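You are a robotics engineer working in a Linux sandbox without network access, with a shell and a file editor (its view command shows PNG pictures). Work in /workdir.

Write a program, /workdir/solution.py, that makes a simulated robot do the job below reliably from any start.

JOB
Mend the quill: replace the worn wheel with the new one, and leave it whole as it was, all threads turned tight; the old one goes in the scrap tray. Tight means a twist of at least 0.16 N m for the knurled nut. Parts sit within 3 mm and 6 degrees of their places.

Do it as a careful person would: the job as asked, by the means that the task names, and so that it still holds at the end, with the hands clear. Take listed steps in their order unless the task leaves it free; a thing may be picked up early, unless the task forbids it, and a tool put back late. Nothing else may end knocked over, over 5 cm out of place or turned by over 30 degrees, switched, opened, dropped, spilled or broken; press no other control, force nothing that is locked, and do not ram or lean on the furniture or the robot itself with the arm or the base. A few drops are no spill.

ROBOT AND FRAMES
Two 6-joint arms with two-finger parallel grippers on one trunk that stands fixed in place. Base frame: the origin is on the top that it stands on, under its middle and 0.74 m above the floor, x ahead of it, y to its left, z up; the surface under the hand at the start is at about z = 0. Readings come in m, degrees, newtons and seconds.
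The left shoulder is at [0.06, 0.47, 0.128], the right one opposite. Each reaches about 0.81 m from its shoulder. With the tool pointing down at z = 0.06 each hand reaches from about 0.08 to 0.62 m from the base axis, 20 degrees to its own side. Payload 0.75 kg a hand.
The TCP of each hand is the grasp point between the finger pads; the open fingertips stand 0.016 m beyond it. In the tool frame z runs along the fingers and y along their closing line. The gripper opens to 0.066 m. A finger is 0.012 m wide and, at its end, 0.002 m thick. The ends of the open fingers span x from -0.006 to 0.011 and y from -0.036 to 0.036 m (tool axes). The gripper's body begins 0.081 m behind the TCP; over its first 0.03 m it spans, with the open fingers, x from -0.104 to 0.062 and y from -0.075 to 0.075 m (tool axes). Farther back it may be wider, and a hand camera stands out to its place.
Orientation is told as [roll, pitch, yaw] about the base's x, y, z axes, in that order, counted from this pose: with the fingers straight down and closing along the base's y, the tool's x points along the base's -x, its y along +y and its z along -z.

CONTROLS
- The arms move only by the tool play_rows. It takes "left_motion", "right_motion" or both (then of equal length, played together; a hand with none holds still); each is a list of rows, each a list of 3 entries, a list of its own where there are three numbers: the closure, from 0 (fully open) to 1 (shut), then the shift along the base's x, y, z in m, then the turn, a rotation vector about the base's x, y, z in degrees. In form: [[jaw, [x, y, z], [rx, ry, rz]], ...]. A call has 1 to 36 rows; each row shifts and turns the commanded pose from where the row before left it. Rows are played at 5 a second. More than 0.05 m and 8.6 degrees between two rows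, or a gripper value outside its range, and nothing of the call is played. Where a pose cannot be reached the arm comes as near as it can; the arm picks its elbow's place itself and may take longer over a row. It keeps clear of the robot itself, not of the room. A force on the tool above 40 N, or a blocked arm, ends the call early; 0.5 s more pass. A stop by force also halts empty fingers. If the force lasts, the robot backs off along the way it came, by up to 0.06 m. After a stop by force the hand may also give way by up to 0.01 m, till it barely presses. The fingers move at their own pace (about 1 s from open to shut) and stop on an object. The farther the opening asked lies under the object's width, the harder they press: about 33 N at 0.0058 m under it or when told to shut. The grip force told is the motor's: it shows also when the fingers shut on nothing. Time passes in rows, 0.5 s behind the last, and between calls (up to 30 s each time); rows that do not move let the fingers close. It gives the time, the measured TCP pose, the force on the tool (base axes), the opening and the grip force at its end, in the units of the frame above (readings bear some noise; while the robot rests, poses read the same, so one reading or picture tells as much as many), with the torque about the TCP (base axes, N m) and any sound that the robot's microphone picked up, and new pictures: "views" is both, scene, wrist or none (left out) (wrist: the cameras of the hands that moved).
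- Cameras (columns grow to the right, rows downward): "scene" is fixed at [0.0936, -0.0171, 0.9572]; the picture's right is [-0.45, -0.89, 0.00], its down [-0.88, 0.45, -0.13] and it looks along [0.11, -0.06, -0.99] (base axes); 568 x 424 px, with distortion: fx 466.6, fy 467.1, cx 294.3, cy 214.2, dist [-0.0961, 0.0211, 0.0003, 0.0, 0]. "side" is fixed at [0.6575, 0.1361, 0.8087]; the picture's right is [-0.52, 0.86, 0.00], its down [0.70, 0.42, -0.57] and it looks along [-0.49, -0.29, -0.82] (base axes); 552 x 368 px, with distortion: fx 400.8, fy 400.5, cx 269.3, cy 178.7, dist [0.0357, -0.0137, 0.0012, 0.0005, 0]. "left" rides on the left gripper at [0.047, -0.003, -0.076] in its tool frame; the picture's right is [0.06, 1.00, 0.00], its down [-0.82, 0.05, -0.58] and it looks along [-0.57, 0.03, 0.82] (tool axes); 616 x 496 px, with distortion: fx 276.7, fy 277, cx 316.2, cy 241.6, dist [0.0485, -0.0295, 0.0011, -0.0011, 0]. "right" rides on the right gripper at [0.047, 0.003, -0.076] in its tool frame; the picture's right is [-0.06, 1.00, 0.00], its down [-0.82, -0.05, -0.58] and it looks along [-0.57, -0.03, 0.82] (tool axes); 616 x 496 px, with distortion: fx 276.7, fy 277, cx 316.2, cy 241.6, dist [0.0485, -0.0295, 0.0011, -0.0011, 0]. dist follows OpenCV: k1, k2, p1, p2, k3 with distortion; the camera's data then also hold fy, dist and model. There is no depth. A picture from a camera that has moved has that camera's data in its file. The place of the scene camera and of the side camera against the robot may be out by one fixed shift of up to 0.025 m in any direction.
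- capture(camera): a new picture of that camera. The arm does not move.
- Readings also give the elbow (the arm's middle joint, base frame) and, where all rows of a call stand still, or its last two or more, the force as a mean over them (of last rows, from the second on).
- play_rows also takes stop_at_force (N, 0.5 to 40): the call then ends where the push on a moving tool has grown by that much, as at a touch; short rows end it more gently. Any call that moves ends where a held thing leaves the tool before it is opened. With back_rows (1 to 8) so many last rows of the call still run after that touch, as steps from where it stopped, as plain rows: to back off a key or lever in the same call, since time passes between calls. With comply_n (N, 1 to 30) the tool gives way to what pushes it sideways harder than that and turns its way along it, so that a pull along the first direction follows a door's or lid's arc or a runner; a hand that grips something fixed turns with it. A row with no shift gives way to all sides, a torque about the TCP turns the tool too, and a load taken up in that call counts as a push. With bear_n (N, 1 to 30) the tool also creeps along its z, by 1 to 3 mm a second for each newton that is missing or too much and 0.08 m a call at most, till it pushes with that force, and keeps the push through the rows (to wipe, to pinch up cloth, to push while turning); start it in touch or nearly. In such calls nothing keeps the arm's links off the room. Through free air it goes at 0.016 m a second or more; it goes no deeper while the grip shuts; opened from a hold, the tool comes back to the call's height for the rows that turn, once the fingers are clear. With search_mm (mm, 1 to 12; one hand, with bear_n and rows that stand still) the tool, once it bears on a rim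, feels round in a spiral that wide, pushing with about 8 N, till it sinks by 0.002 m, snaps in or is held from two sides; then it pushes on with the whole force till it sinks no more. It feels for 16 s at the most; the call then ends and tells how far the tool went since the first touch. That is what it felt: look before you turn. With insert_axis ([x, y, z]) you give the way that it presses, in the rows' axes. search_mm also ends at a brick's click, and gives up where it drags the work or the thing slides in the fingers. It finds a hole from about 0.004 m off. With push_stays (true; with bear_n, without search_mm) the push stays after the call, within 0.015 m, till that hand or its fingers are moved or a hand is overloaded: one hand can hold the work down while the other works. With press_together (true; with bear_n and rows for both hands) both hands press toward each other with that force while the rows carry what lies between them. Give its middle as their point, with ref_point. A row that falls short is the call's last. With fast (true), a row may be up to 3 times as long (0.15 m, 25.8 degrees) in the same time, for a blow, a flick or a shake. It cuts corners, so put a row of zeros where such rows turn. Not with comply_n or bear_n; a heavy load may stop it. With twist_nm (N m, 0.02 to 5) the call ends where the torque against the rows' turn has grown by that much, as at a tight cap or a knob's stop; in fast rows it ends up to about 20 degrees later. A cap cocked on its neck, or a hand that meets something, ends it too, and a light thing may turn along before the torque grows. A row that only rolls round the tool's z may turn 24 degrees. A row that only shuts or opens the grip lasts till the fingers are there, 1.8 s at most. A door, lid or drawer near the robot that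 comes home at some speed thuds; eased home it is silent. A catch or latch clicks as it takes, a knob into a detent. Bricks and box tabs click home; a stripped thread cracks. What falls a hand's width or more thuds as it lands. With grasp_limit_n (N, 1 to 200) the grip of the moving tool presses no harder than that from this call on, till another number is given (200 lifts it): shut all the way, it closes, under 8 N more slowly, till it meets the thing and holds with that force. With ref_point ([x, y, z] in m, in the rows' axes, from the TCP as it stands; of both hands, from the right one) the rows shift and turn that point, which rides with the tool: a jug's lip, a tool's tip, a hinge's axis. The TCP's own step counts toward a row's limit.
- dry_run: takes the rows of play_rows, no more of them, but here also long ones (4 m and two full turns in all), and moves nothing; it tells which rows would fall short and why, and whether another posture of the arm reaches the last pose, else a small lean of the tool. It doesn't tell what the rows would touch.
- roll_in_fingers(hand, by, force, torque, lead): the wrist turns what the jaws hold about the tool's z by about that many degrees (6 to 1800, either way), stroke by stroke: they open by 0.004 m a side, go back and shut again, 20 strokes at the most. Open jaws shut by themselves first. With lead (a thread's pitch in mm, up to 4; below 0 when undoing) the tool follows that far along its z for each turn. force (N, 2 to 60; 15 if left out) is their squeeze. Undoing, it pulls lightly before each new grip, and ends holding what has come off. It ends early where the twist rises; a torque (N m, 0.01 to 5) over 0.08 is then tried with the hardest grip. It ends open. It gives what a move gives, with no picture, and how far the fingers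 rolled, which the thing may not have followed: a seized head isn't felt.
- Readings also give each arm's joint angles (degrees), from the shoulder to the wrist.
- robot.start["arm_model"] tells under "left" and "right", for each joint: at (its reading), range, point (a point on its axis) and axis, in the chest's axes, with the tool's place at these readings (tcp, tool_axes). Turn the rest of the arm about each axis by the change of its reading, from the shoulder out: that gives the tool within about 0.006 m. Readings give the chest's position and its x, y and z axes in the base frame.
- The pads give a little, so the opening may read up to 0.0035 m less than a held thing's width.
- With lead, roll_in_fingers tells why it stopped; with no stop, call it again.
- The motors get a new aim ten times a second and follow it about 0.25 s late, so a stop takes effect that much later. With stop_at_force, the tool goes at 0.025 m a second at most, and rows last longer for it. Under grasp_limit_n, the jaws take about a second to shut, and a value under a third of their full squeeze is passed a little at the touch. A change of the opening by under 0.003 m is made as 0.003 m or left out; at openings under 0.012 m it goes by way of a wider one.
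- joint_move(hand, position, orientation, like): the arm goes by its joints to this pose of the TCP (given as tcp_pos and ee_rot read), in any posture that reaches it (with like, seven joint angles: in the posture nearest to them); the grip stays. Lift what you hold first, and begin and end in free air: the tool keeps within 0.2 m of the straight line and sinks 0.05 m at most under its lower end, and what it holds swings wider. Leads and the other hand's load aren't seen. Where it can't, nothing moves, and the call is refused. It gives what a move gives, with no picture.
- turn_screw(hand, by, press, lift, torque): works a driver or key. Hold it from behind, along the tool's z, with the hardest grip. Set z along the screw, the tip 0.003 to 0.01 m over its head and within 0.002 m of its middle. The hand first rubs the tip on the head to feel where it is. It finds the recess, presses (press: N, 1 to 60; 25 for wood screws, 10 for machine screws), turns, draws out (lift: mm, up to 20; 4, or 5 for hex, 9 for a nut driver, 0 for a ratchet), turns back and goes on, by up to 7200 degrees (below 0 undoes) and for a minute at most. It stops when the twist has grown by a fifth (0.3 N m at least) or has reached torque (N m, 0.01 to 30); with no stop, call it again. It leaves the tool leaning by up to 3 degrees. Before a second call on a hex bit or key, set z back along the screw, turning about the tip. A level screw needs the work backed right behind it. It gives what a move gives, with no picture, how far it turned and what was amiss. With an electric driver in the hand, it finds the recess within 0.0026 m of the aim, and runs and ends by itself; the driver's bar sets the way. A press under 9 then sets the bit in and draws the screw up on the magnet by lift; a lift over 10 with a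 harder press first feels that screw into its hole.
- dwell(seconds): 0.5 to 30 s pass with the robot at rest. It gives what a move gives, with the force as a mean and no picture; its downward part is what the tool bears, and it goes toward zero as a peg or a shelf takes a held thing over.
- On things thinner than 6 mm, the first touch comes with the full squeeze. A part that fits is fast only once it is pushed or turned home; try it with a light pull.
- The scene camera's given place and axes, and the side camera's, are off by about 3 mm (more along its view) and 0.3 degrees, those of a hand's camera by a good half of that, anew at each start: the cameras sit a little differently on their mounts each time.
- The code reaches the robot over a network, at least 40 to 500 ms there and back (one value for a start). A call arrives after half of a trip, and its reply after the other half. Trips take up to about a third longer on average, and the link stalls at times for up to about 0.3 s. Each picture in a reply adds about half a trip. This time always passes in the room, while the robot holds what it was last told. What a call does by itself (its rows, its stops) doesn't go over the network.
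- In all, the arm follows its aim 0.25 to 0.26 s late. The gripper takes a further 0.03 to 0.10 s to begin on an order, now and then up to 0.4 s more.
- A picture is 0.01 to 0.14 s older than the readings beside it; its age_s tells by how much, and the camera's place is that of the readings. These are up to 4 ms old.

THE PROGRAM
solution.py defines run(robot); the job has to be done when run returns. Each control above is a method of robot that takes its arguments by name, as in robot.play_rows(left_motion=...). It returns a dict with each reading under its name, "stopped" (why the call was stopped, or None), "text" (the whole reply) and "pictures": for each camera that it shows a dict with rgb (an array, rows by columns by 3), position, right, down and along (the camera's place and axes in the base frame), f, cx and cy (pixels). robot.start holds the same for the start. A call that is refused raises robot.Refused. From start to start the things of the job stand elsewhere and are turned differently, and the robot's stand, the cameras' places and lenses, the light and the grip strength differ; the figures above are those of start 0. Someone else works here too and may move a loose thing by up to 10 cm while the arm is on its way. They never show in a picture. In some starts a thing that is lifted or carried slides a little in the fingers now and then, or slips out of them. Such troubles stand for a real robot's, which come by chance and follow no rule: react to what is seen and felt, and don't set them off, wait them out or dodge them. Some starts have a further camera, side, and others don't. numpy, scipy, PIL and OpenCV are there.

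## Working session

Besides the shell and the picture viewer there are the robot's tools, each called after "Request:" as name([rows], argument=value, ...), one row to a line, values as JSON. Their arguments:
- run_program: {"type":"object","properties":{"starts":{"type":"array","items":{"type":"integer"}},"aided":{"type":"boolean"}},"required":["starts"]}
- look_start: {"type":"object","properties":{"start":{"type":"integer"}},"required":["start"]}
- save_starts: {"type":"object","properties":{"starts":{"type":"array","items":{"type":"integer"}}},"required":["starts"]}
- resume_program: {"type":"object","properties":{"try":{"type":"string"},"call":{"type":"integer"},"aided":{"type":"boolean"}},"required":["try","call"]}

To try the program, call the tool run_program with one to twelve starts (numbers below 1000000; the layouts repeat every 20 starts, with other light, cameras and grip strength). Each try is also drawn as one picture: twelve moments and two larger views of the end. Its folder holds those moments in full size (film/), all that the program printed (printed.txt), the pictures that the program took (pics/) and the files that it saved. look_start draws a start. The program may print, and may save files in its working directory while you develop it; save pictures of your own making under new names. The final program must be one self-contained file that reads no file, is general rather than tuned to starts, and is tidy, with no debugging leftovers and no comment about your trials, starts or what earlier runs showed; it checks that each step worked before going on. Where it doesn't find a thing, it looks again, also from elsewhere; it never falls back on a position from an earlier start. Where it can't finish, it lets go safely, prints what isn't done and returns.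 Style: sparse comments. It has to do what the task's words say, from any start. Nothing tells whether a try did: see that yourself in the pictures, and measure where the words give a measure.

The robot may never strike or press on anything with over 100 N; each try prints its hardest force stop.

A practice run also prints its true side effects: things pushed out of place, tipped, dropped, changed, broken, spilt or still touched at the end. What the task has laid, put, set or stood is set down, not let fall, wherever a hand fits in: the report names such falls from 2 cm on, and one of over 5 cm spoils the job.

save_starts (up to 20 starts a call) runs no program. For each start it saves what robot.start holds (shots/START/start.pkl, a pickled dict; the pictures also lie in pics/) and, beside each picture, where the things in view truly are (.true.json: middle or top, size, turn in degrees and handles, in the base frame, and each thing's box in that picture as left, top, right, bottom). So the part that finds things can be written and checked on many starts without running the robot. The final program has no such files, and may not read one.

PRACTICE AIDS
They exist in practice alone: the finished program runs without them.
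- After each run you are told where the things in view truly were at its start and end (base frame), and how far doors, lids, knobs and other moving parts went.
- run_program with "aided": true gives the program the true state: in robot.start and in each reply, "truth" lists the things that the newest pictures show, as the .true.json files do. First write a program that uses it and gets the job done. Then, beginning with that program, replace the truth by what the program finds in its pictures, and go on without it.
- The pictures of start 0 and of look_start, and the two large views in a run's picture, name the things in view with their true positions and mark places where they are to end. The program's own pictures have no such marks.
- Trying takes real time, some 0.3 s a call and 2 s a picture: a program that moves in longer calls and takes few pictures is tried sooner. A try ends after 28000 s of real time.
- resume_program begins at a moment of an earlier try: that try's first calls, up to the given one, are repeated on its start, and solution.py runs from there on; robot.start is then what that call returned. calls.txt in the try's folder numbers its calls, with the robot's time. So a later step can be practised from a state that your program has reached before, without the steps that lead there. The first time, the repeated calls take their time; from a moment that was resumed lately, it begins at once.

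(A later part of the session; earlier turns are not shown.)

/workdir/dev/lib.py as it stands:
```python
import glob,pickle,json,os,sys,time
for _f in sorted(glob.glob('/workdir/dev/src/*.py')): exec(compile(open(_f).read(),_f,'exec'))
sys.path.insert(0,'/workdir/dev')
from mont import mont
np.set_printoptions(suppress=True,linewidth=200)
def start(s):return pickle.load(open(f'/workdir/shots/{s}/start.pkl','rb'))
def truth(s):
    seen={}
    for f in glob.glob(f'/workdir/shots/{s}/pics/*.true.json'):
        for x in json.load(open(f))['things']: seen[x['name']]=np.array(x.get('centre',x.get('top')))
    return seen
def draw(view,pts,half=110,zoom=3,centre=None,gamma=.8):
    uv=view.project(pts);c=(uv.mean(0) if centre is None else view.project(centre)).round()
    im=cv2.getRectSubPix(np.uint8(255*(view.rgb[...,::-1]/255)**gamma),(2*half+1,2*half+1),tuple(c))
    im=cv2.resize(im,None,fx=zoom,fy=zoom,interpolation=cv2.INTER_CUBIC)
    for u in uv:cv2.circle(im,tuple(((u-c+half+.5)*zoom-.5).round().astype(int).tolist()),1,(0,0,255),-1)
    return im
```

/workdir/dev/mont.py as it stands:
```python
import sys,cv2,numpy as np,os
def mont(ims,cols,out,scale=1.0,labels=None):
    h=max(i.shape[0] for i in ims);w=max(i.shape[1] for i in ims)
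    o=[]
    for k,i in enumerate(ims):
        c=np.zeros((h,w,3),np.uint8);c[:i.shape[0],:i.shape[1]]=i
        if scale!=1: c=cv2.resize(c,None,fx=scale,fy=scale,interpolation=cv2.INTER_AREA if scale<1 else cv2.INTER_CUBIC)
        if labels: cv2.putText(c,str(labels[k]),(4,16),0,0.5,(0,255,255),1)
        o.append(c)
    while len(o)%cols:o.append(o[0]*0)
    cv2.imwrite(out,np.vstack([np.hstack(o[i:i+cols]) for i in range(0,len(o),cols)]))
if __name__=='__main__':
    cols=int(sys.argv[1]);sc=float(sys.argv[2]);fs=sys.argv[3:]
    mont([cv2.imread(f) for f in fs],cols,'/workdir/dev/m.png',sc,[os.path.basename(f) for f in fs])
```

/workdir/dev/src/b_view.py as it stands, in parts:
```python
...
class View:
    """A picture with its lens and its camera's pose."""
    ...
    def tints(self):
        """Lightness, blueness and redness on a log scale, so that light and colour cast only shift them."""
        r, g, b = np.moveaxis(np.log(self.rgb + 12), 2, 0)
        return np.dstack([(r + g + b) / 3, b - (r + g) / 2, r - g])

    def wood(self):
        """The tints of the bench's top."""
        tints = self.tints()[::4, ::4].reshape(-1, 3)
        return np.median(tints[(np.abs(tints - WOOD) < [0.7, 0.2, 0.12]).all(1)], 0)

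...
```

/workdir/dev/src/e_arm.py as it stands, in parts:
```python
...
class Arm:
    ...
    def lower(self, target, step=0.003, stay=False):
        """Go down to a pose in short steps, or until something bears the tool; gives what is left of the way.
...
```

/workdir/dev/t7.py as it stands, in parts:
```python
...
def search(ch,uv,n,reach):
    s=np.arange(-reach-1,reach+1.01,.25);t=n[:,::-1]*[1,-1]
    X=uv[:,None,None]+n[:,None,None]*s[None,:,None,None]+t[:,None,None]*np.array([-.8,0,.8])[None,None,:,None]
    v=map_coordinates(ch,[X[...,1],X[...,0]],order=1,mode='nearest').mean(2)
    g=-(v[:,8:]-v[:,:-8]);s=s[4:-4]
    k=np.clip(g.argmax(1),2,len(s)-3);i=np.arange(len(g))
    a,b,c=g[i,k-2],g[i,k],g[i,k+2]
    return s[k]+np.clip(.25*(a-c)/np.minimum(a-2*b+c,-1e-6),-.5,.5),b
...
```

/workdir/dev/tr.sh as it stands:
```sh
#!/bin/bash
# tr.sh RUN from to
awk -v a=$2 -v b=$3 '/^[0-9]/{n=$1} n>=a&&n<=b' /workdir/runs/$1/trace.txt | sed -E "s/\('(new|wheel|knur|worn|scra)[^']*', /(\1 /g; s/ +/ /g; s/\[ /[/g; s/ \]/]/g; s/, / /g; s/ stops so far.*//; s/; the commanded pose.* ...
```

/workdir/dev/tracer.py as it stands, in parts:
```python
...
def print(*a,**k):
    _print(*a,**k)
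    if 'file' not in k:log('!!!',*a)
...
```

View /workdir/dev/m.png

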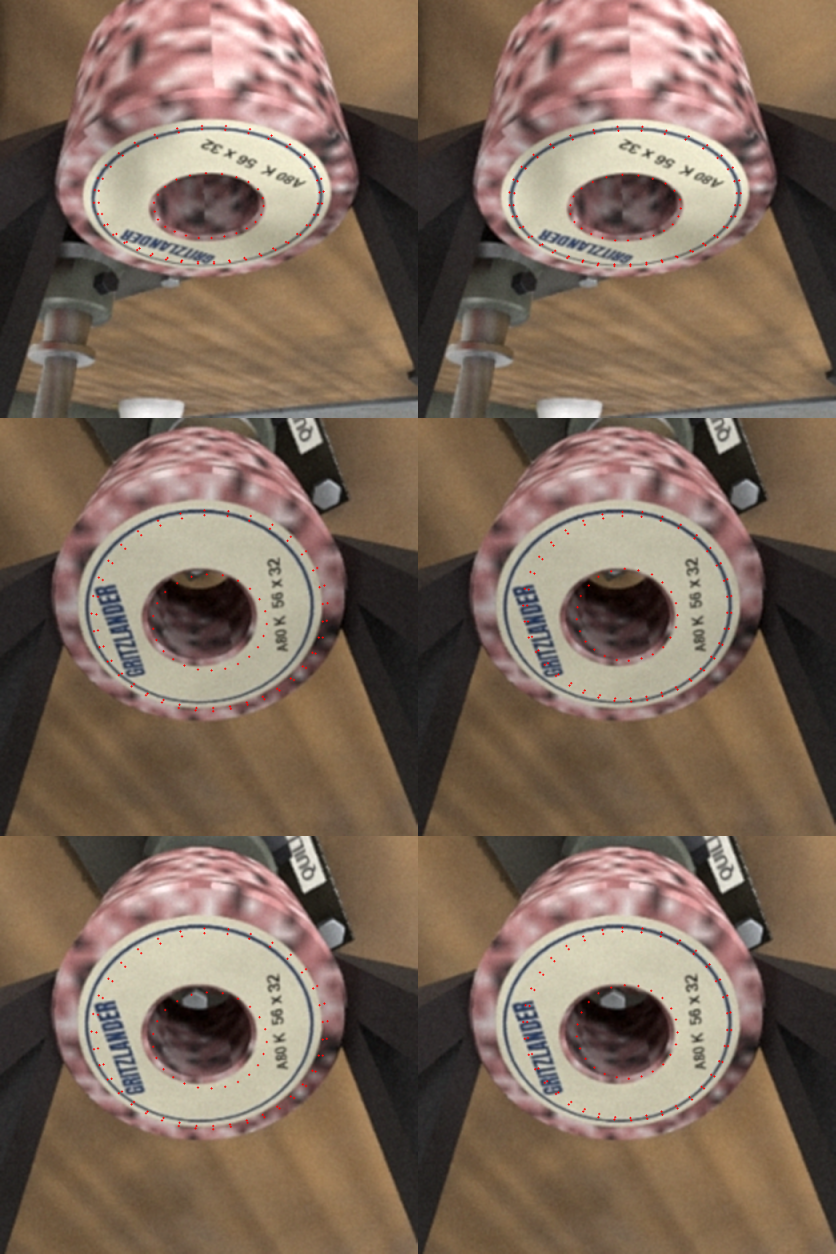

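```bash
cd /workdir; dev/tr.sh 013_start19 196 221 | grep -v '^ stance\|truth' | cut -c1-170; echo; dev/tr.sh 013_start19 400 459 | grep -v '^ stance\|truth' | cut -c1-130
```

```text
196 t270 r take.come_round.lower.move tcp [115.2 11.9 30.8] yaw 63 tilt [10.8 21.6] F [-9.3 -11.3 1.6] Tz 0.03 op 0.066 0.1 
 lower left -1.7
197 t271 r pick.take.close_on.relax tcp [115.9 12. 31.7] yaw 63 tilt [11. 21.6] F [0.4 0.7 0.2] Tz 0.02 op 0.066 0.1 
198 t272 r pick.take.close_on.grip tcp [116.8 12.6 31.8] yaw 63 tilt [11.3 21.7] F [1.9 2.5 0.8] Tz 0.01 op 0.0551 32.2 
199 t274 r fetch.pick.lift.move tcp [116.7 12. 60.6] yaw 63 tilt [10.7 20.8] foot [116.9 13.6 29.9] ax [0.6 0.9] F [0.1 0.2 -7.6] Tz -0.02 op 0.0551 31.7 
200 t275 r fetch.put_aside.travel.move tcp [119.6 15.2 132.3] yaw 63 tilt [10.9 20.7] foot [119.9 16.7 101.6] ax [0.4 1.] F [1.2 0.6 -7.5] Tz -0.04 op 0.0551 32.2 
201 t277 r fetch.put_aside.travel.move tcp [64.7 -148.8 95.3] yaw 46 tilt [18.4 17.8] foot [66.5 -146.6 64.7] ax [-1.4 -0.5] F [7.6 8.3 -2.1] Tz -0.01 op 0.0551 32.3 
202 t278 r fetch.put_aside.examine.look tcp [64.1 -149.3 94.8] yaw 46 tilt [18.4 17.8] foot [66. -147.2 64.2] ax [-1.4 -0.5] F [8.1 9.2 -2.2] Tz -0.01 op 0.0551 32.1 
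 fit new wheel moved [-0.33 -0.8 -0.71 -0. -0.13 0.] share 0.83
 notice nut False [0.2 -0.12 0.015]
 notice flange False [0.15 -0.03 0.01]
 notice worn wheel False [0.2672 -0.2954 0.036]
203 t280 r put_aside.put.lower.move tcp [66.5 -146.8 100.] yaw 46 tilt [18.3 18.5] foot [68.8 -144.8 70.2] ax [-1.3 -1.4] F [-7.4 -6.2 -2.8] Tz 0.03 op 0.0551 31.8 
204 t281 r put_aside.put.lower.relax tcp [67.2 -146.2 106.8] yaw 45 tilt [18.8 19.] foot [69.8 -143.8 77.] ax [-1.8 -2.1] F [5.5 4.4 -5.] Tz -0.04 op 0.0551 32.0 
 lower left 62.1
205 t282 r put_aside.put.lift.move tcp [69.7 -143.3 150.7] yaw 45 tilt [20.3 20.1] foot [73.2 -140.3 121.1] ax [-3.5 -3.4] F [1.6 -0.2 -7.8] Tz 0.0 op 0.0551 32.0 
!!! Trying again: something is in the way of the new wheel
=== checkpoint recover_new_205 call 205
206 t283 r clear_hands.put_aside.travel.move tcp [63.9 -145.7 90.8] yaw 46 tilt [17.8 18.9] foot [66.1 -143.5 61.1] ax [-1.1 -1.5] F [0.1 2.2 2.4] Tz 0.03 op 0.0551 32.7 
207 t284 r clear_hands.put_aside.examine.look tcp [64.1 -146. 88.6] yaw 46 tilt [17.8 18.9] foot [66.3 -143.9 58.8] ax [-1.1 -1.5] F [-0.1 1.7 4.3] Tz 0.05 op 0.0551 32.3
 fit new wheel moved [-0. 0.01 -0.04 -0.02 -0.06 0.] share 0.87
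 notice nut False [0.2 -0.12 0.015]
 notice flange False [0.15 -0.03 0.01]
 notice worn wheel False [0.2672 -0.2954 0.036]
208 t286 r put_aside.put.lower.move tcp [64.8 -147.5 82.] yaw 46 tilt [17. 17.3] foot [66.4 -146.2 52.1] ax [-0.1 -0.] F [-6.6 -7.1 -2.] Tz -0.02 op 0.0551 31.7 
209 t287 r put_aside.put.lower.move tcp [63.6 -147.7 73.] yaw 46 tilt [17. 17.1] foot [65.2 -146.5 43.1] ax [0. 0.2] F [1.4 1.4 3.7] Tz 0.01 op 0.0551 32.3 
210 t288 r put_aside.put.lower.move tcp [64.2 -148.3 62.5] yaw 46 tilt [16.9 17.1] foot [65.8 -147.1 32.6] ax [0. 0.2] F [0.8 0.6 4.4] Tz 0.06 op 0.0551 32.0 
211 t290 r put_aside.put.lower.move tcp [63.7 -148.3 51.7] yaw 46 tilt [16.6 17.] foot [65.1 -147.1 21.8] ax [0.5 0.2] F [1.1 0.9 3.7] Tz -0.03 op 0.0551 32.4 
212 t291 r put_aside.put.lower.move tcp [63.6 -147.7 41.9] yaw 46 tilt [16.9 17.] foot [65.2 -146.6 12.] ax [0. 0.3] F [2.3 0.1 3.2] Tz -0.05 op 0.0551 31.7 
213 t292 r put_aside.put.lower.move tcp [62.6 -147.1 37.] yaw 46 tilt [16.9 17.6] foot [64.3 -145.7 7.1] ax [0. -0.2] F [-0.2 1.6 3.6] Tz 0.05 op 0.0551 32.2 
 lower left -0.9
214 t293 r put_aside.put.lower.move tcp [63.9 -147.6 33.1] yaw 46 tilt [16.9 17.5] foot [65.5 -146.2 3.3] ax [0.1 -0.2] F [-6.3 -5.6 0.9] Tz -0.05 op 0.0551 31.7 
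215 t294 r put_aside.put.lower.move tcp [67.1 -145.9 31.9] yaw 46 tilt [17.5 17.6] foot [69.1 -144.4 2.1] ax [-0.6 -0.3] F [-3.6 -5.6 4.1] Tz 0.01 op 0.0551 31.1 
216 t295 r put_aside.put.lower.move tcp [67.6 -145.4 31.8] yaw 46 tilt [17.5 17.8] foot [69.5 -143.8 1.9] ax [-0.6 -0.6] F [5.3 4.1 6.6] Tz 0.07 op 0.0551 32.0 
217 t296 r put_aside.put.lower.move tcp [66.8 -145.6 31.5] yaw 46 tilt [17.5 17.7] foot [68.7 -144. 1.7] ax [-0.5 -0.6] F [4.7 3.4 6.3] Tz 0.0 op 0.0551 31.8 
218 t297 r put_aside.put.lower.move tcp [65.2 -146.6 31.3] yaw 46 tilt [17.2 17.6] foot [66.9 -145.1 1.5] ax [-0.2 -0.3] F [5.7 4. 9.2] Tz 0.0 op 0.0551 32.4 
219 t298 r put_aside.put.lower.relax tcp [65.6 -146.6 32.] yaw 46 tilt [17.3 17.7] foot [67.5 -145.1 2.1] ax [-0.5 -0.3] F [-2.7 -0.7 -1.5] Tz 0.05 op 0.0551 32.2 
 lower left 13.4
220 t299 r put_aside.put.release.grip tcp [66.1 -146.2 32.5] yaw 46 tilt [17.4 17.9] F [-0.3 0.6 -0.5] Tz -0.02 op 0.066 0.2 
221 t301 r put.release.lift.move tcp [69.2 -143.9 72.] yaw 46 tilt [17.7 17.9] F [0.8 0.1 -6.7] Tz -0.01 op 0.066 0.1 
=== checkpoint fit_on_new_221 call 221

400 t537 r screw_down.roll_to tcp [-0.4 0.3 140.6] yaw -95 tilt [0. -0.3] F [-8.3 -14.5 -0.6] Tz 0.06 op 0.0309 32.2 
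401 t538 r screw_down.grip_nut.relax tcp [-0.4 0.4 140.6] yaw -95 tilt [0. -0.3] F [-8.7 -13.7 -0.7] Tz 0.05 op 0.0309 32.1 
402 t539 r screw_down.grip_nut.grip tcp [-0.3 0.3 141.] yaw -95 tilt [0. -0.3] F [-7.2 -15. -4.1] Tz 0.03 op 0.0439 0.0 
403 t543 r screw_down.grip_nut.roll_to tcp [1.3 -0.2 141.] yaw 224 tilt [-0.2 -0.1] F [-3.3 -7.2 -0.7] Tz -0.06 op 0.0439 0.1 
404 t544 r screw_down.grip_nut.settle tcp [-1.2 0.8 140.5] yaw 225 tilt [-0.1 -0.4] F [2.7 5. 2.9] Tz 0.02 op 0.0439 0.1 
405 t545 r screw_down.grip_nut.settle tcp [-0.7 0.6 141.9] yaw 224 tilt [-0. -0.3] F [-8. -16.9 -5.6] Tz -0.01 op 0.0439 0.0 
406 t546 r screw_down.grip_nut.close_on.relax tcp [-0.7 0.5 142.2] yaw 224 tilt [-0. -0.3] F [-2.6 -3. 0.7] Tz -0.02 op 0.0439 0.1
407 t547 r screw_down.grip_nut.close_on.grip tcp [0.4 -0.2 142.4] yaw 224 tilt [0. -0.4] F [-2.8 -6.4 0.3] Tz 0.01 op 0.0309 32.1 
408 t555 r screw_down.roll_to tcp [-0.5 0.2 140.6] yaw -95 tilt [0.3 -0.5] F [-7.7 -17.6 -1.9] Tz 0.09 op 0.0309 31.5 
409 t555 r screw_down.grip_nut.relax tcp [-0.5 0.2 140.6] yaw -95 tilt [0.3 -0.5] F [-4.9 -12.8 0.1] Tz 0.08 op 0.0309 31.8 
410 t557 r screw_down.grip_nut.grip tcp [-0.4 0.7 140.5] yaw -95 tilt [0.3 -0.4] F [2.9 3.4 2.2] Tz 0.0 op 0.0442 0.0 
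411 t560 r screw_down.grip_nut.roll_to tcp [-0.1 0.6 142.9] yaw 224 tilt [0.1 -0.3] F [3.7 6.2 4.1] Tz 0.0 op 0.0442 0.0 
412 t561 r screw_down.grip_nut.settle tcp [-0.1 -0.1 138.5] yaw 224 tilt [-0.1 -0.6] F [2. 4.2 5.2] Tz -0.03 op 0.0442 0.1 
413 t562 r screw_down.grip_nut.close_on.relax tcp [0.1 -0. 137.] yaw 225 tilt [-0.1 -0.6] F [4.7 6.7 4.2] Tz -0.04 op 0.0442 0.1 
414 t564 r screw_down.grip_nut.close_on.grip tcp [0.3 -0.2 137.1] yaw 225 tilt [-0.2 -0.4] F [-5.6 -11.3 -0.6] Tz -0.04 op 0.0306 
415 t565 r screw_down.roll_to tcp [0.6 -0.3 137.2] yaw 212 tilt [-0.4 -0.4] F [6.9 12.9 8.] Tz -0.05 op 0.0306 31.5 stopped in row
416 t566 r screw_down.grip_nut.relax tcp [0.6 -0.4 137.2] yaw 213 tilt [-0.4 -0.4] F [6.8 11.8 6.9] Tz 0.0 op 0.0306 32.7 
417 t567 r screw_down.grip_nut.grip tcp [0.5 -0.2 137.1] yaw 213 tilt [-0.4 -0.3] F [3. 4.2 1.4] Tz -0.01 op 0.0435 0.0 
418 t568 r screw_down.grip_nut.roll_to tcp [0.3 -0.1 137.1] yaw 224 tilt [-0.5 -0.3] F [-0.7 0.6 0.6] Tz -0.03 op 0.0435 0.2 
419 t569 r screw_down.grip_nut.settle tcp [0. -0. 137.2] yaw 225 tilt [-0.6 -0.2] F [5.3 10.5 -0.6] Tz -0.05 op 0.0435 0.1 
420 t570 r screw_down.grip_nut.settle tcp [0. 0. 141.1] yaw 224 tilt [-0.4 -0.2] F [-5.5 -10.5 -5.3] Tz 0.03 op 0.0435 0.0 
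421 t571 r screw_down.grip_nut.settle tcp [-0.2 -1. 137.8] yaw 224 tilt [-0.5 -0.5] F [-2.7 -4.4 -2.1] Tz 0.03 op 0.0435 0.1 
422 t572 r screw_down.grip_nut.settle tcp [1.2 1.8 142.] yaw 224 tilt [-0.1 0.3] F [0.2 1.7 0.6] Tz -0.03 op 0.0435 0.2 
423 t573 r screw_down.grip_nut.settle tcp [0.8 0.3 139.4] yaw 224 tilt [-0.2 -0.1] F [4.9 8. 3.9] Tz 0.02 op 0.0435 0.1 
424 t574 r screw_down.grip_nut.close_on.relax tcp [0.4 -0.2 139.5] yaw 224 tilt [-0.3 -0.3] F [3.4 8.4 2.8] Tz -0.02 op 0.0435 0.0
425 t575 r screw_down.grip_nut.close_on.grip tcp [0.8 0. 139.5] yaw 224 tilt [-0.2 -0.2] F [-4.1 -7.3 -0.3] Tz -0.04 op 0.0309 32.
426 t576 r screw_down.wrench.roll_to tcp [0.9 0. 139.5] yaw 220 tilt [-0.2 -0.2] F [6.2 13.1 6.4] Tz 0.06 op 0.0309 31.4 
427 t577 r screw_down.wrench.roll_to tcp [0.9 -0.1 139.3] yaw 217 tilt [-0.2 -0.2] F [-3.4 -5.8 -0.8] Tz 0.06 op 0.0309 32.0 
428 t578 r screw_down.wrench.roll_to tcp [1. -0.2 139.4] yaw 213 tilt [-0.1 -0.3] F [5. 9.8 6.4] Tz 0.11 op 0.0309 32.0 
429 t578 r screw_down.wrench.roll_to tcp [1. -0.2 139.3] yaw 209 tilt [-0.1 -0.2] F [4.3 8. 5.5] Tz 0.06 op 0.0309 31.9 
430 t579 r screw_down.wrench.roll_to tcp [0.8 -0.3 139.4] yaw 204 tilt [0.2 -0.5] F [-8.2 -17.9 -4.4] Tz 0.08 op 0.0309 32.0 
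431 t580 r screw_down.wrench.roll_to tcp [1. -0.5 139.4] yaw 200 tilt [0.3 -0.4] F [-2.8 -4.7 0.1] Tz 0.05 op 0.0309 31.8 
432 t581 r screw_down.wrench.roll_to tcp [1.1 -0.4 139.4] yaw 196 tilt [0.2 -0.5] F [0.6 4.3 3.7] Tz 0.03 op 0.0309 32.1 
433 t582 r screw_down.wrench.roll_to tcp [1.1 -0.5 139.3] yaw 192 tilt [0.3 -0.6] F [4.1 6.4 4.3] Tz 0.08 op 0.0309 31.7 
434 t582 r screw_down.wrench.roll_to tcp [1.1 -0.7 139.3] yaw 188 tilt [0.5 -0.7] F [8.1 13.3 9.3] Tz 0.05 op 0.0309 32.1 
435 t584 r screw_down.wrench.roll_to tcp [1.1 -0.9 139.2] yaw 184 tilt [0.5 -0.7] F [-7.6 -17. -4.2] Tz 0.06 op 0.0309 32.1 
436 t584 r screw_down.wrench.roll_to tcp [1.3 -1. 139.5] yaw 180 tilt [0.6 -1.] F [-10.2 -19.4 -4.] Tz 0.07 op 0.0309 32.1 
437 t585 r screw_down.wrench.roll_to tcp [1.3 -1.2 139.5] yaw 176 tilt [0.6 -1.] F [-10.3 -19.4 -4.4] Tz 0.06 op 0.0309 32.2 
438 t586 r screw_down.wrench.roll_to tcp [1.3 -1.2 139.5] yaw 172 tilt [0.7 -1.1] F [3.3 7.2 5.1] Tz 0.09 op 0.0309 32.0 
439 t587 r screw_down.wrench.roll_to tcp [1.3 -1.3 139.5] yaw 168 tilt [0.8 -1.2] F [-4.8 -9.8 -0.3] Tz 0.04 op 0.0309 31.7 
440 t592 r screw_down.roll_to tcp [-0.6 -0. 139.1] yaw -19 tilt [-2.5 -2.2] F [-10.2 -17.1 -4.2] Tz -0.36 op 0.0309 32.1 stopped i
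441 t593 r screw_down.grip_nut.relax tcp [-0.6 -0. 139.1] yaw -19 tilt [-2.5 -2.2] F [-9.8 -16.9 -4.7] Tz -0.37 op 0.0309 31.9 
442 t594 r screw_down.grip_nut.grip tcp [-1.3 -0.8 142.] yaw -18 tilt [-2.5 -2.5] F [-8. -16.2 -5.9] Tz -0.05 op 0.0439 0.1 
443 t597 r screw_down.grip_nut.roll_to tcp [-0.3 -0.6 140.5] yaw 224 tilt [-2.7 -4.5] F [4.3 7.7 2.8] Tz 0.0 op 0.0439 0.1 
444 t598 r screw_down.grip_nut.settle tcp [0.3 -0. 133.3] yaw 225 tilt [-1.8 -3.2] F [12.4 21.8 3.8] Tz -0.02 op 0.0439 0.1 
445 t599 r screw_down.grip_nut.settle tcp [0.3 -0.2 138.1] yaw 224 tilt [-0.9 -1.6] F [11.8 20.5 4.2] Tz 0.02 op 0.0439 0.0 
446 t600 r screw_down.grip_nut.settle tcp [-0.1 -0.5 138.4] yaw 224 tilt [-0.5 -0.8] F [11.1 19.9 3.8] Tz 0.03 op 0.0439 0.0 
447 t601 r screw_down.grip_nut.settle tcp [-0.2 -0.2 138.7] yaw 224 tilt [-0.2 -0.3] F [11.4 19.6 3.7] Tz 0.01 op 0.0439 0.1 
448 t602 r screw_down.grip_nut.close_on.relax tcp [-0.2 -0.1 137.8] yaw 224 tilt [-0.2 -0.3] F [8.2 14.9 3.1] Tz 0.03 op 0.0439 0.
449 t603 r screw_down.grip_nut.close_on.grip tcp [0.3 -0.4 137.4] yaw 224 tilt [-0.1 -0.4] F [9. 15.4 5.3] Tz -0.02 op 0.0309 32.3
450 t604 r screw_down.wrench.roll_to tcp [0.1 -1. 137.4] yaw 221 tilt [-0.1 -0.4] F [-3.7 -10.1 -3.3] Tz 0.33 op 0.0309 32.2 
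451 t605 r screw_down.wrench.roll_to tcp [-0.1 -1. 137.4] yaw 217 tilt [-0.2 -0.4] F [-1.5 -6.8 -1.8] Tz 0.35 op 0.0309 32.1 
452 t606 r screw_down.wrench.roll_to tcp [-0.3 -1.2 137.4] yaw 213 tilt [-0.2 -0.5] F [-2.8 -6.4 -1.7] Tz 0.36 op 0.0309 31.8 
453 t606 r screw_down.relax tcp [-0.3 -1.2 137.4] yaw 213 tilt [-0.2 -0.5] F [6.1 8.6 2.1] Tz 0.37 op 0.0309 31.2 
454 t608 r screw_down.release.grip tcp [-1. -0.7 137.5] yaw 212 tilt [-0.4 -0.4] F [0.4 0.1 -0.6] Tz 0.04 op 0.0439 0.2 
455 t609 r screw_down.release.lift.move tcp [-0.4 0.3 170.5] yaw 212 tilt [-0.3 -0.1] F [-9.9 -18.5 -6.7] Tz 0.02 op 0.0439 0.0 
456 t611 r screw_down.roll_to tcp [-0.4 2.9 153.6] yaw 65 tilt [-2.2 -0.] F [10.5 19.7 4.7] Tz 0.02 op 0.0439 0.1 
457 t612 r screw_down.inspect.travel.move tcp [1.9 1.4 194.9] yaw 62 tilt [0.7 1.5] F [0.7 -0.1 -5.6] Tz 0.01 op 0.0439 0.0 
458 t613 r screw_down.inspect.sight.look tcp [1.4 1.6 198.1] yaw 62 tilt [1. 1.6] F [-1.1 -1.8 -6.2] Tz 0.04 op 0.0439 0.1 
 learn surprise [0.68 0.16 0.05 -0.07 0.24 0.]
 sight True
 fit nut moved [0.32 0.53 -1.87 0. -0. 0.] share 0.53
 inspect nut -0.0018712544608072978
459 t618 r withdraw.park.travel.move tcp [74.4 -491.9 261.7] yaw 0 tilt [1.1 0.1] F [-8.8 0.5 -5.5] Tz -0.05 op 0.0439 0.1 
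!!! The quill is mended and the worn wheel is in the scrap tray.
```

```bash
cd /workdir; for s in 0 2; do echo == $s; grep -h -B1 'roll_to' runs/013_start$s/trace.txt | grep -v 'wrench\|^--\|^ ' | sed -E 's/ +/ /g; s/\[ /[/g; s/ F \[.*Tz/ Tz/; s/ op .*(stopped).*/ STOP/; s/ op .*//; s/^([0-9]+) t[0-9]+ . [a-z_.]*\.([a-z_]+) /\1 \2 /' | awk 'NR<9||$1>(s==0?520:395)' s=$s; done
```

```text
== 0
25 grip tcp [-2.8 -2.1 136.6] yaw 64 tilt [-0. -0.2] Tz 0.04
26 roll_to tcp [-3. -4. 137.2] yaw -96 tilt [0.3 -0.7] Tz -0.02
30 grip tcp [-0.6 -1.1 139.5] yaw -96 tilt [-0.2 0.1] Tz -0.03
37 roll_to tcp [-0.7 -0.9 140.7] yaw 223 tilt [-0.5 0.2] Tz -0.09
39 grip tcp [-0.6 -0.8 140.9] yaw 223 tilt [-0.4 0.1] Tz -0.03
40 roll_to tcp [-0.2 -0.8 140.8] yaw -96 tilt [-0.4 0.3] Tz 0.01
42 grip tcp [-0.6 -0.6 141. ] yaw -96 tilt [-0.4 0.3] Tz 0.0
43 roll_to tcp [-0.7 -0.9 142.5] yaw 222 tilt [-0.5 0.3] Tz -0.06
521 roll_to tcp [-0.8 0.5 143.5] yaw -96 tilt [0.3 0.5] Tz 0.05
523 grip tcp [-0.7 0.8 143.6] yaw -96 tilt [0.2 0.5] Tz 0.04
524 roll_to tcp [-0.2 1. 145.4] yaw 223 tilt [0.3 0.5] Tz 0.0
532 grip tcp [-0.1 -0.3 143.3] yaw 223 tilt [0.5 -0.1] Tz 0.01
533 roll_to tcp [-0.9 0.2 142.1] yaw -96 tilt [0.7 0.3] Tz 0.01
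535 grip tcp [-1.4 -1.1 142.5] yaw -96 tilt [0.5 -0.1] Tz 0.0
536 roll_to tcp [-0.9 -1.4 145.2] yaw 223 tilt [0.4 -0. ] Tz 0.01
539 grip tcp [0.6 0.4 140.6] yaw 224 tilt [0.3 0.1] Tz 0.01
540 roll_to tcp [-0.8 0.6 139.2] yaw -96 tilt [0.3 0.4] Tz 0.06
542 grip tcp [-0.6 0.7 139.5] yaw -96 tilt [0.2 0.3] Tz -0.01
543 roll_to tcp [0.2 0.2 141.7] yaw 222 tilt [0.1 0.1] Tz 0.0
547 grip tcp [-0.2 0.1 141. ] yaw 223 tilt [0.1 0.1] Tz 0.0
548 roll_to tcp [-1.4 -0.5 139.4] yaw -19 tilt [0.2 0.3] Tz -0.3 STOP
550 grip tcp [-1.4 -0.5 139.3] yaw -18 tilt [0.2 0.3] Tz -0.05
551 roll_to tcp [-0.7 -0.2 143.1] yaw 223 tilt [0.5 -1.7] Tz 0.0
556 grip tcp [-0.4 -0.4 137.6] yaw 224 tilt [-0.2 -0.2] Tz -0.04
562 move tcp [-0.6 -1.1 165.5] yaw 211 tilt [-0.6 -0.7] Tz 0.0
563 roll_to tcp [0.5 2.2 169.6] yaw 64 tilt [-1.9 2. ] Tz 0.04
== 2
24 grip tcp [-0.7 1. 140.6] yaw -59 tilt [-0.2 0.3] Tz -0.01
25 roll_to tcp [-1.1 2.9 142.4] yaw -217 tilt [0.1 0.8] Tz 0.0
32 grip tcp [-0.2 0.1 138.8] yaw -217 tilt [-0.1 0.1] Tz 0.0
39 roll_to tcp [-0.7 -0.2 140.1] yaw 102 tilt [0.2 -0.3] Tz -0.02
41 grip tcp [-0.8 0. 140.1] yaw 103 tilt [0.2 -0.3] Tz -0.05
42 roll_to tcp [-0.5 1.3 142.7] yaw -217 tilt [-0.1 -0.1] Tz 0.0
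47 grip tcp [0.9 -0.2 139.9] yaw -217 tilt [-0.1 0.1] Tz -0.03
48 roll_to tcp [-0.3 -0.9 141. ] yaw 102 tilt [-0. -0.1] Tz -0.08
396 roll_to tcp [1.9 0. 140.5] yaw 102 tilt [0.4 -0.3] Tz -0.01
402 grip tcp [-0.6 -0.1 138.9] yaw 101 tilt [0.3 -0.1] Tz 0.03
403 roll_to tcp [0.2 1.2 137.6] yaw -155 tilt [0. -0.3] Tz -0.33 STOP
405 grip tcp [0.2 1.1 137.5] yaw -154 tilt [0. -0.3] Tz -0.03
406 roll_to tcp [-0.1 -0.1 138.1] yaw 102 tilt [-1.9 0.5] Tz 0.03
410 grip tcp [-0.6 0.4 137.8] yaw 102 tilt [0.1 0.3] Tz -0.08
416 move tcp [0.5 -0.1 169.9] yaw 91 tilt [0.2 0.5] Tz 0.04
417 roll_to tcp [2.6 -1. 172.4] yaw -57 tilt [2.6 1.5] Tz 0.0
```

```bash
cd /workdir; cat > dev/wr.sh <<'E'
for r in "$@"; do echo -n "$r:"; grep -h 'wrench\|STOP\|torque grew' /workdir/runs/$r/trace.txt | sed -E 's/\[ +/[/g' | awk '{for(i=1;i<=NF;i++){if($i=="Tz")t=$(i+1);if($i=="yaw")y=$(i+1);if($i=="op")f=$(i+2)}; if($1>p+1)printf "\n   [%d grip %s]",$1,f; p=$1; printf " %s:%s",y,t; if(/grew/)printf " STOP"}END{print ""}'; done
E
bash dev/wr.sh 013_start0 013_start2 013_start19;  dev/tr.sh 013_start0 158 180 | grep -v '^ stance' | cut -c1-170
```

```text
013_start0:
   [31 grip 32.7] -90:-0.36 -81:-0.2 -73:-0.12 -65:-0.05 -57:-0.08 -49:-0.03
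   [548 grip 32.7] -19:-0.3 STOP
   [557 grip 33.6] 221:0.29 217:0.25 213:0.37
013_start2:
   [33 grip 32.7] -210:-0.34 -202:-0.27 -193:-0.14 -185:-0.09 -177:-0.05 -169:-0.06
   [403 grip 33.2] -155:-0.33 STOP
   [411 grip 32.9] 100:0.35 97:0.39 93:0.59
013_start19:
   [32 grip 32.3] -89:-0.32 -81:-0.23 -72:-0.1 -64:-0.04 -56:-0.03 -48:-0.08
   [415 grip 31.5] 212:-0.05 STOP
   [426 grip 31.4] 220:0.06 217:0.06 213:0.11 209:0.06 204:0.08 200:0.05 196:0.03 192:0.08 188:0.05 184:0.06 180:0.07 176:0.06 172:0.09 168:0.04 -19:-0.36 STOP
   [450 grip 32.2] 221:0.33 217:0.35 213:0.36
158 t239 r remove.strip.draw_off.move tcp [1. 2.7 186.3] yaw 64 tilt [0.3 1.] foot [0.9 2.5 154.8] ax [-0.2 -0.6] F [-0.6 0.2 -7.4] Tz -0.01 op 0.0551 33.0 
=== checkpoint scrap_wor_158 call 158
159 t242 r scrap.travel.move tcp [-44.5 -205.2 116.6] yaw 64 tilt [0.7 2.] foot [-44.4 -204.9 85.1] ax [-0.7 -1.6] F [5.6 9. -0.5] Tz 0.04 op 0.0551 32.8 
160 t242 r scrap.examine.look tcp [-44.7 -206. 116.1] yaw 64 tilt [0.7 2.] foot [-44.6 -205.7 84.6] ax [-0.6 -1.6] F [5.7 7.9 0.1] Tz 0.01 op 0.0551 32.6 
 truth [(new [0.254 0.09 0.016] 0) (wheel [0.379 -0.163 0.005] 0) (knur [0.109 -0.081 0.008] 0) (worn [0.221 -0.255 0.101] 2) (scra [0.228 -0.232 0.013] 0)]
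 fit worn wheel moved [0.78 -0.05 -0.68 0.02 -0.15 -0.] share 0.86
161 t244 r scrap.travel.move tcp [-37.6 -187. 84.5] yaw 64 tilt [0.8 1.6] foot [-37.6 -187.5 53.7] ax [-0.8 -1.4] F [-4.2 -7.2 -2.5] Tz 0.0 op 0.0551 32.9 
162 t245 r scrap.put.lower.move tcp [-34.6 -182.8 74.2] yaw 64 tilt [0.3 0.5] foot [-34.9 -183.9 43.4] ax [-0.3 -0.2] F [-5.8 -7.8 -2.6] Tz 0.01 op 0.0551 32.8 
163 t247 r scrap.put.lower.move tcp [-34.8 -183.9 65.] yaw 64 tilt [0.3 0.4] foot [-35.1 -185.1 34.2] ax [-0.3 -0.1] F [0.7 1.9 4.2] Tz 0.04 op 0.0551 32.3 
164 t248 r scrap.put.lower.move tcp [-36.1 -186.3 55.5] yaw 64 tilt [0.1 0.3] foot [-36.5 -187.6 24.7] ax [-0.1 0.] F [1. 1.4 3.2] Tz 0.04 op 0.0551 32.9 
165 t250 r scrap.put.lower.move tcp [-36.2 -185.5 45.8] yaw 64 tilt [0. -0.] foot [-36.7 -186.9 15.] ax [-0. 0.3] F [1.6 1.4 3.9] Tz -0.01 op 0.0551 32.8 
166 t251 r scrap.put.lower.move tcp [-37.2 -186. 40.9] yaw 64 tilt [-0.4 0.3] foot [-37.9 -187.2 10.1] ax [0.4 -0.] F [-0.1 2.9 3.9] Tz 0.02 op 0.0551 32.9 
 lower left -1.9
167 t252 r scrap.put.lower.move tcp [-37.4 -186.2 35.9] yaw 64 tilt [-0.2 0.1] foot [-38. -187.6 5.1] ax [0.2 0.2] F [2.1 1.1 4.4] Tz 0.0 op 0.0551 32.7 
168 t253 r scrap.put.lower.move tcp [-37.2 -185.8 35.4] yaw 64 tilt [-0.1 0.2] foot [-37.7 -187.1 4.6] ax [0.1 0.1] F [-1.5 -1.3 21.2] Tz 0.17 op 0.0551 32.5 
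169 t254 r scrap.put.lower.move tcp [-36. -184.2 34.3] yaw 64 tilt [0.3 0.8] foot [-36.3 -185.2 3.5] ax [-0.3 -0.5] F [-1.6 0.2 24.6] Tz 0.2 op 0.0553 32.6 
170 t255 r scrap.put.lower.move tcp [-35.8 -184.3 33.4] yaw 64 tilt [0.3 1.] foot [-36.1 -185.2 2.6] ax [-0.3 -0.7] F [-2.6 -1.9 27.4] Tz 0.15 op 0.0551 32.9 
171 t257 r scrap.put.lower.move tcp [-35.7 -184.2 32.9] yaw 64 tilt [0.5 1.] foot [-36. -185.1 2.1] ax [-0.5 -0.7] F [-6.8 -4.6 26.5] Tz 0.21 op 0.0553 32.8 
172 t258 r scrap.put.lower.move tcp [-35.6 -183.8 30.6] yaw 64 tilt [0.2 0.6] foot [-36. -184.9 -0.2] ax [-0.2 -0.3] F [-9. -6.4 24.1] Tz 0.22 op 0.0553 33.3 
173 t259 r scrap.put.lower.move tcp [-35.6 -183.9 28.8] yaw 64 tilt [0.2 0.5] foot [-36. -185.1 -2.] ax [-0.2 -0.2] F [-3. 1.7 28.7] Tz 0.22 op 0.0553 32.6 
174 t260 r scrap.put.lower.move tcp [-35.4 -184. 26.7] yaw 64 tilt [0.2 0.7] foot [-35.8 -185. -4.1] ax [-0.2 -0.4] F [-2. 3.8 29.2] Tz 0.24 op 0.0553 32.5 
175 t261 r scrap.put.lower.move tcp [-35.6 -184.2 23.8] yaw 64 tilt [0.3 0.7] foot [-35.9 -185.3 -7.] ax [-0.3 -0.4] F [-0.5 3.2 28.7] Tz 0.26 op 0.0553 33.2 
176 t262 r scrap.put.lower.move tcp [-35.8 -184.4 22.9] yaw 64 tilt [0.3 0.6] foot [-36.1 -185.5 -7.9] ax [-0.3 -0.3] F [-0.8 6. 28.8] Tz 0.32 op 0.0553 32.9 
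 lower left 0.2
177 t264 r scrap.put.release.grip tcp [-31.6 -187.3 22.8] yaw 63 tilt [0.4 0.4] F [4. 0.2 32.5] Tz 0.14 op 0.0653 0.0 
178 t265 r put.release.lift.move tcp [-38.9 -194.3 48.7] yaw 63 tilt [-1.2 -1.7] F [0.2 -1.4 -7.7] Tz -0.02 op 0.066 0.1 
179 t266 r scrap.lift.move tcp [-39.3 -194.6 99.3] yaw 63 tilt [-1.2 -1.9] F [0.1 -0.6 -7.6] Tz 0.01 op 0.066 0.1 
180 t267 r scrap.look tcp [-39.3 -194.6 100.] yaw 63 tilt [-1.2 -1.9] F [0.6 -1.2 -6.7] Tz 0.02 op 0.066 0.1 
 truth [(new [0.254 0.09 0.016] 0) (wheel [0.379 -0.163 0.005] 0) (knur [0.109 -0.081 0.008] 0) (worn [0.226 -0.24 0.02] 0) (scra [0.225 -0.236 0.013] 0)]
 in_tray True [(0.42266998 array([0.237 -0.239]))]
=== checkpoint fit_on_new_180 call 180
```

```bash
cd /workdir/dev
cat > t2.py <<'E'
from lib import *
for r in('013_start0','013_start2','013_start19'):
  S=pickle.load(open(f'/workdir/runs/{r}/shots.pkl','rb'))
  for s in S:
    if s['tag'] in('scrap.look','scene'):
        v=View(s['pic'])
        if 'cam' in s:v.pose=s['cam']
        t=v.tints()-v.wood();m=t[...,2]>.33
        print(r,s['tag'],m.mean().round(2),np.percentile(t[m],[25,50,75],axis=0).round(2).tolist())
E
python3 t2.py; python3 - <<'E'
import re,glob,numpy as np
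F=[]
for f in glob.glob('/workdir/runs/013*/trace.txt'):
    for l in open(f):
        if 'come_round.lower.move' in l or 'settle' in l:
            F.append(float(re.search(r'F \[(.*?)\]',l).group(1).split()[2]))
print(len(F),np.percentile(F,[50,90,99,100]))
E
```

```text
013_start0 scene 0.02 [[-0.49, -0.17, 0.57], [-0.29, -0.13, 0.68], [-0.18, -0.07, 0.76]]
013_start0 scene 0.01 [[-0.7, -0.14, 0.52], [-0.57, -0.09, 0.61], [-0.4, -0.04, 0.7]]
013_start0 scene 0.01 [[-0.7, -0.14, 0.52], [-0.57, -0.1, 0.62], [-0.4, -0.04, 0.7]]
013_start2 scene 0.02 [[-0.41, -0.18, 0.57], [-0.24, -0.13, 0.7], [-0.17, -0.07, 0.78]]
013_start19 scene 0.01 [[-0.42, -0.14, 0.58], [-0.32, -0.1, 0.66], [-0.25, -0.06, 0.73]]
344 [ 1.7  4.5  5.6 10. ]
```

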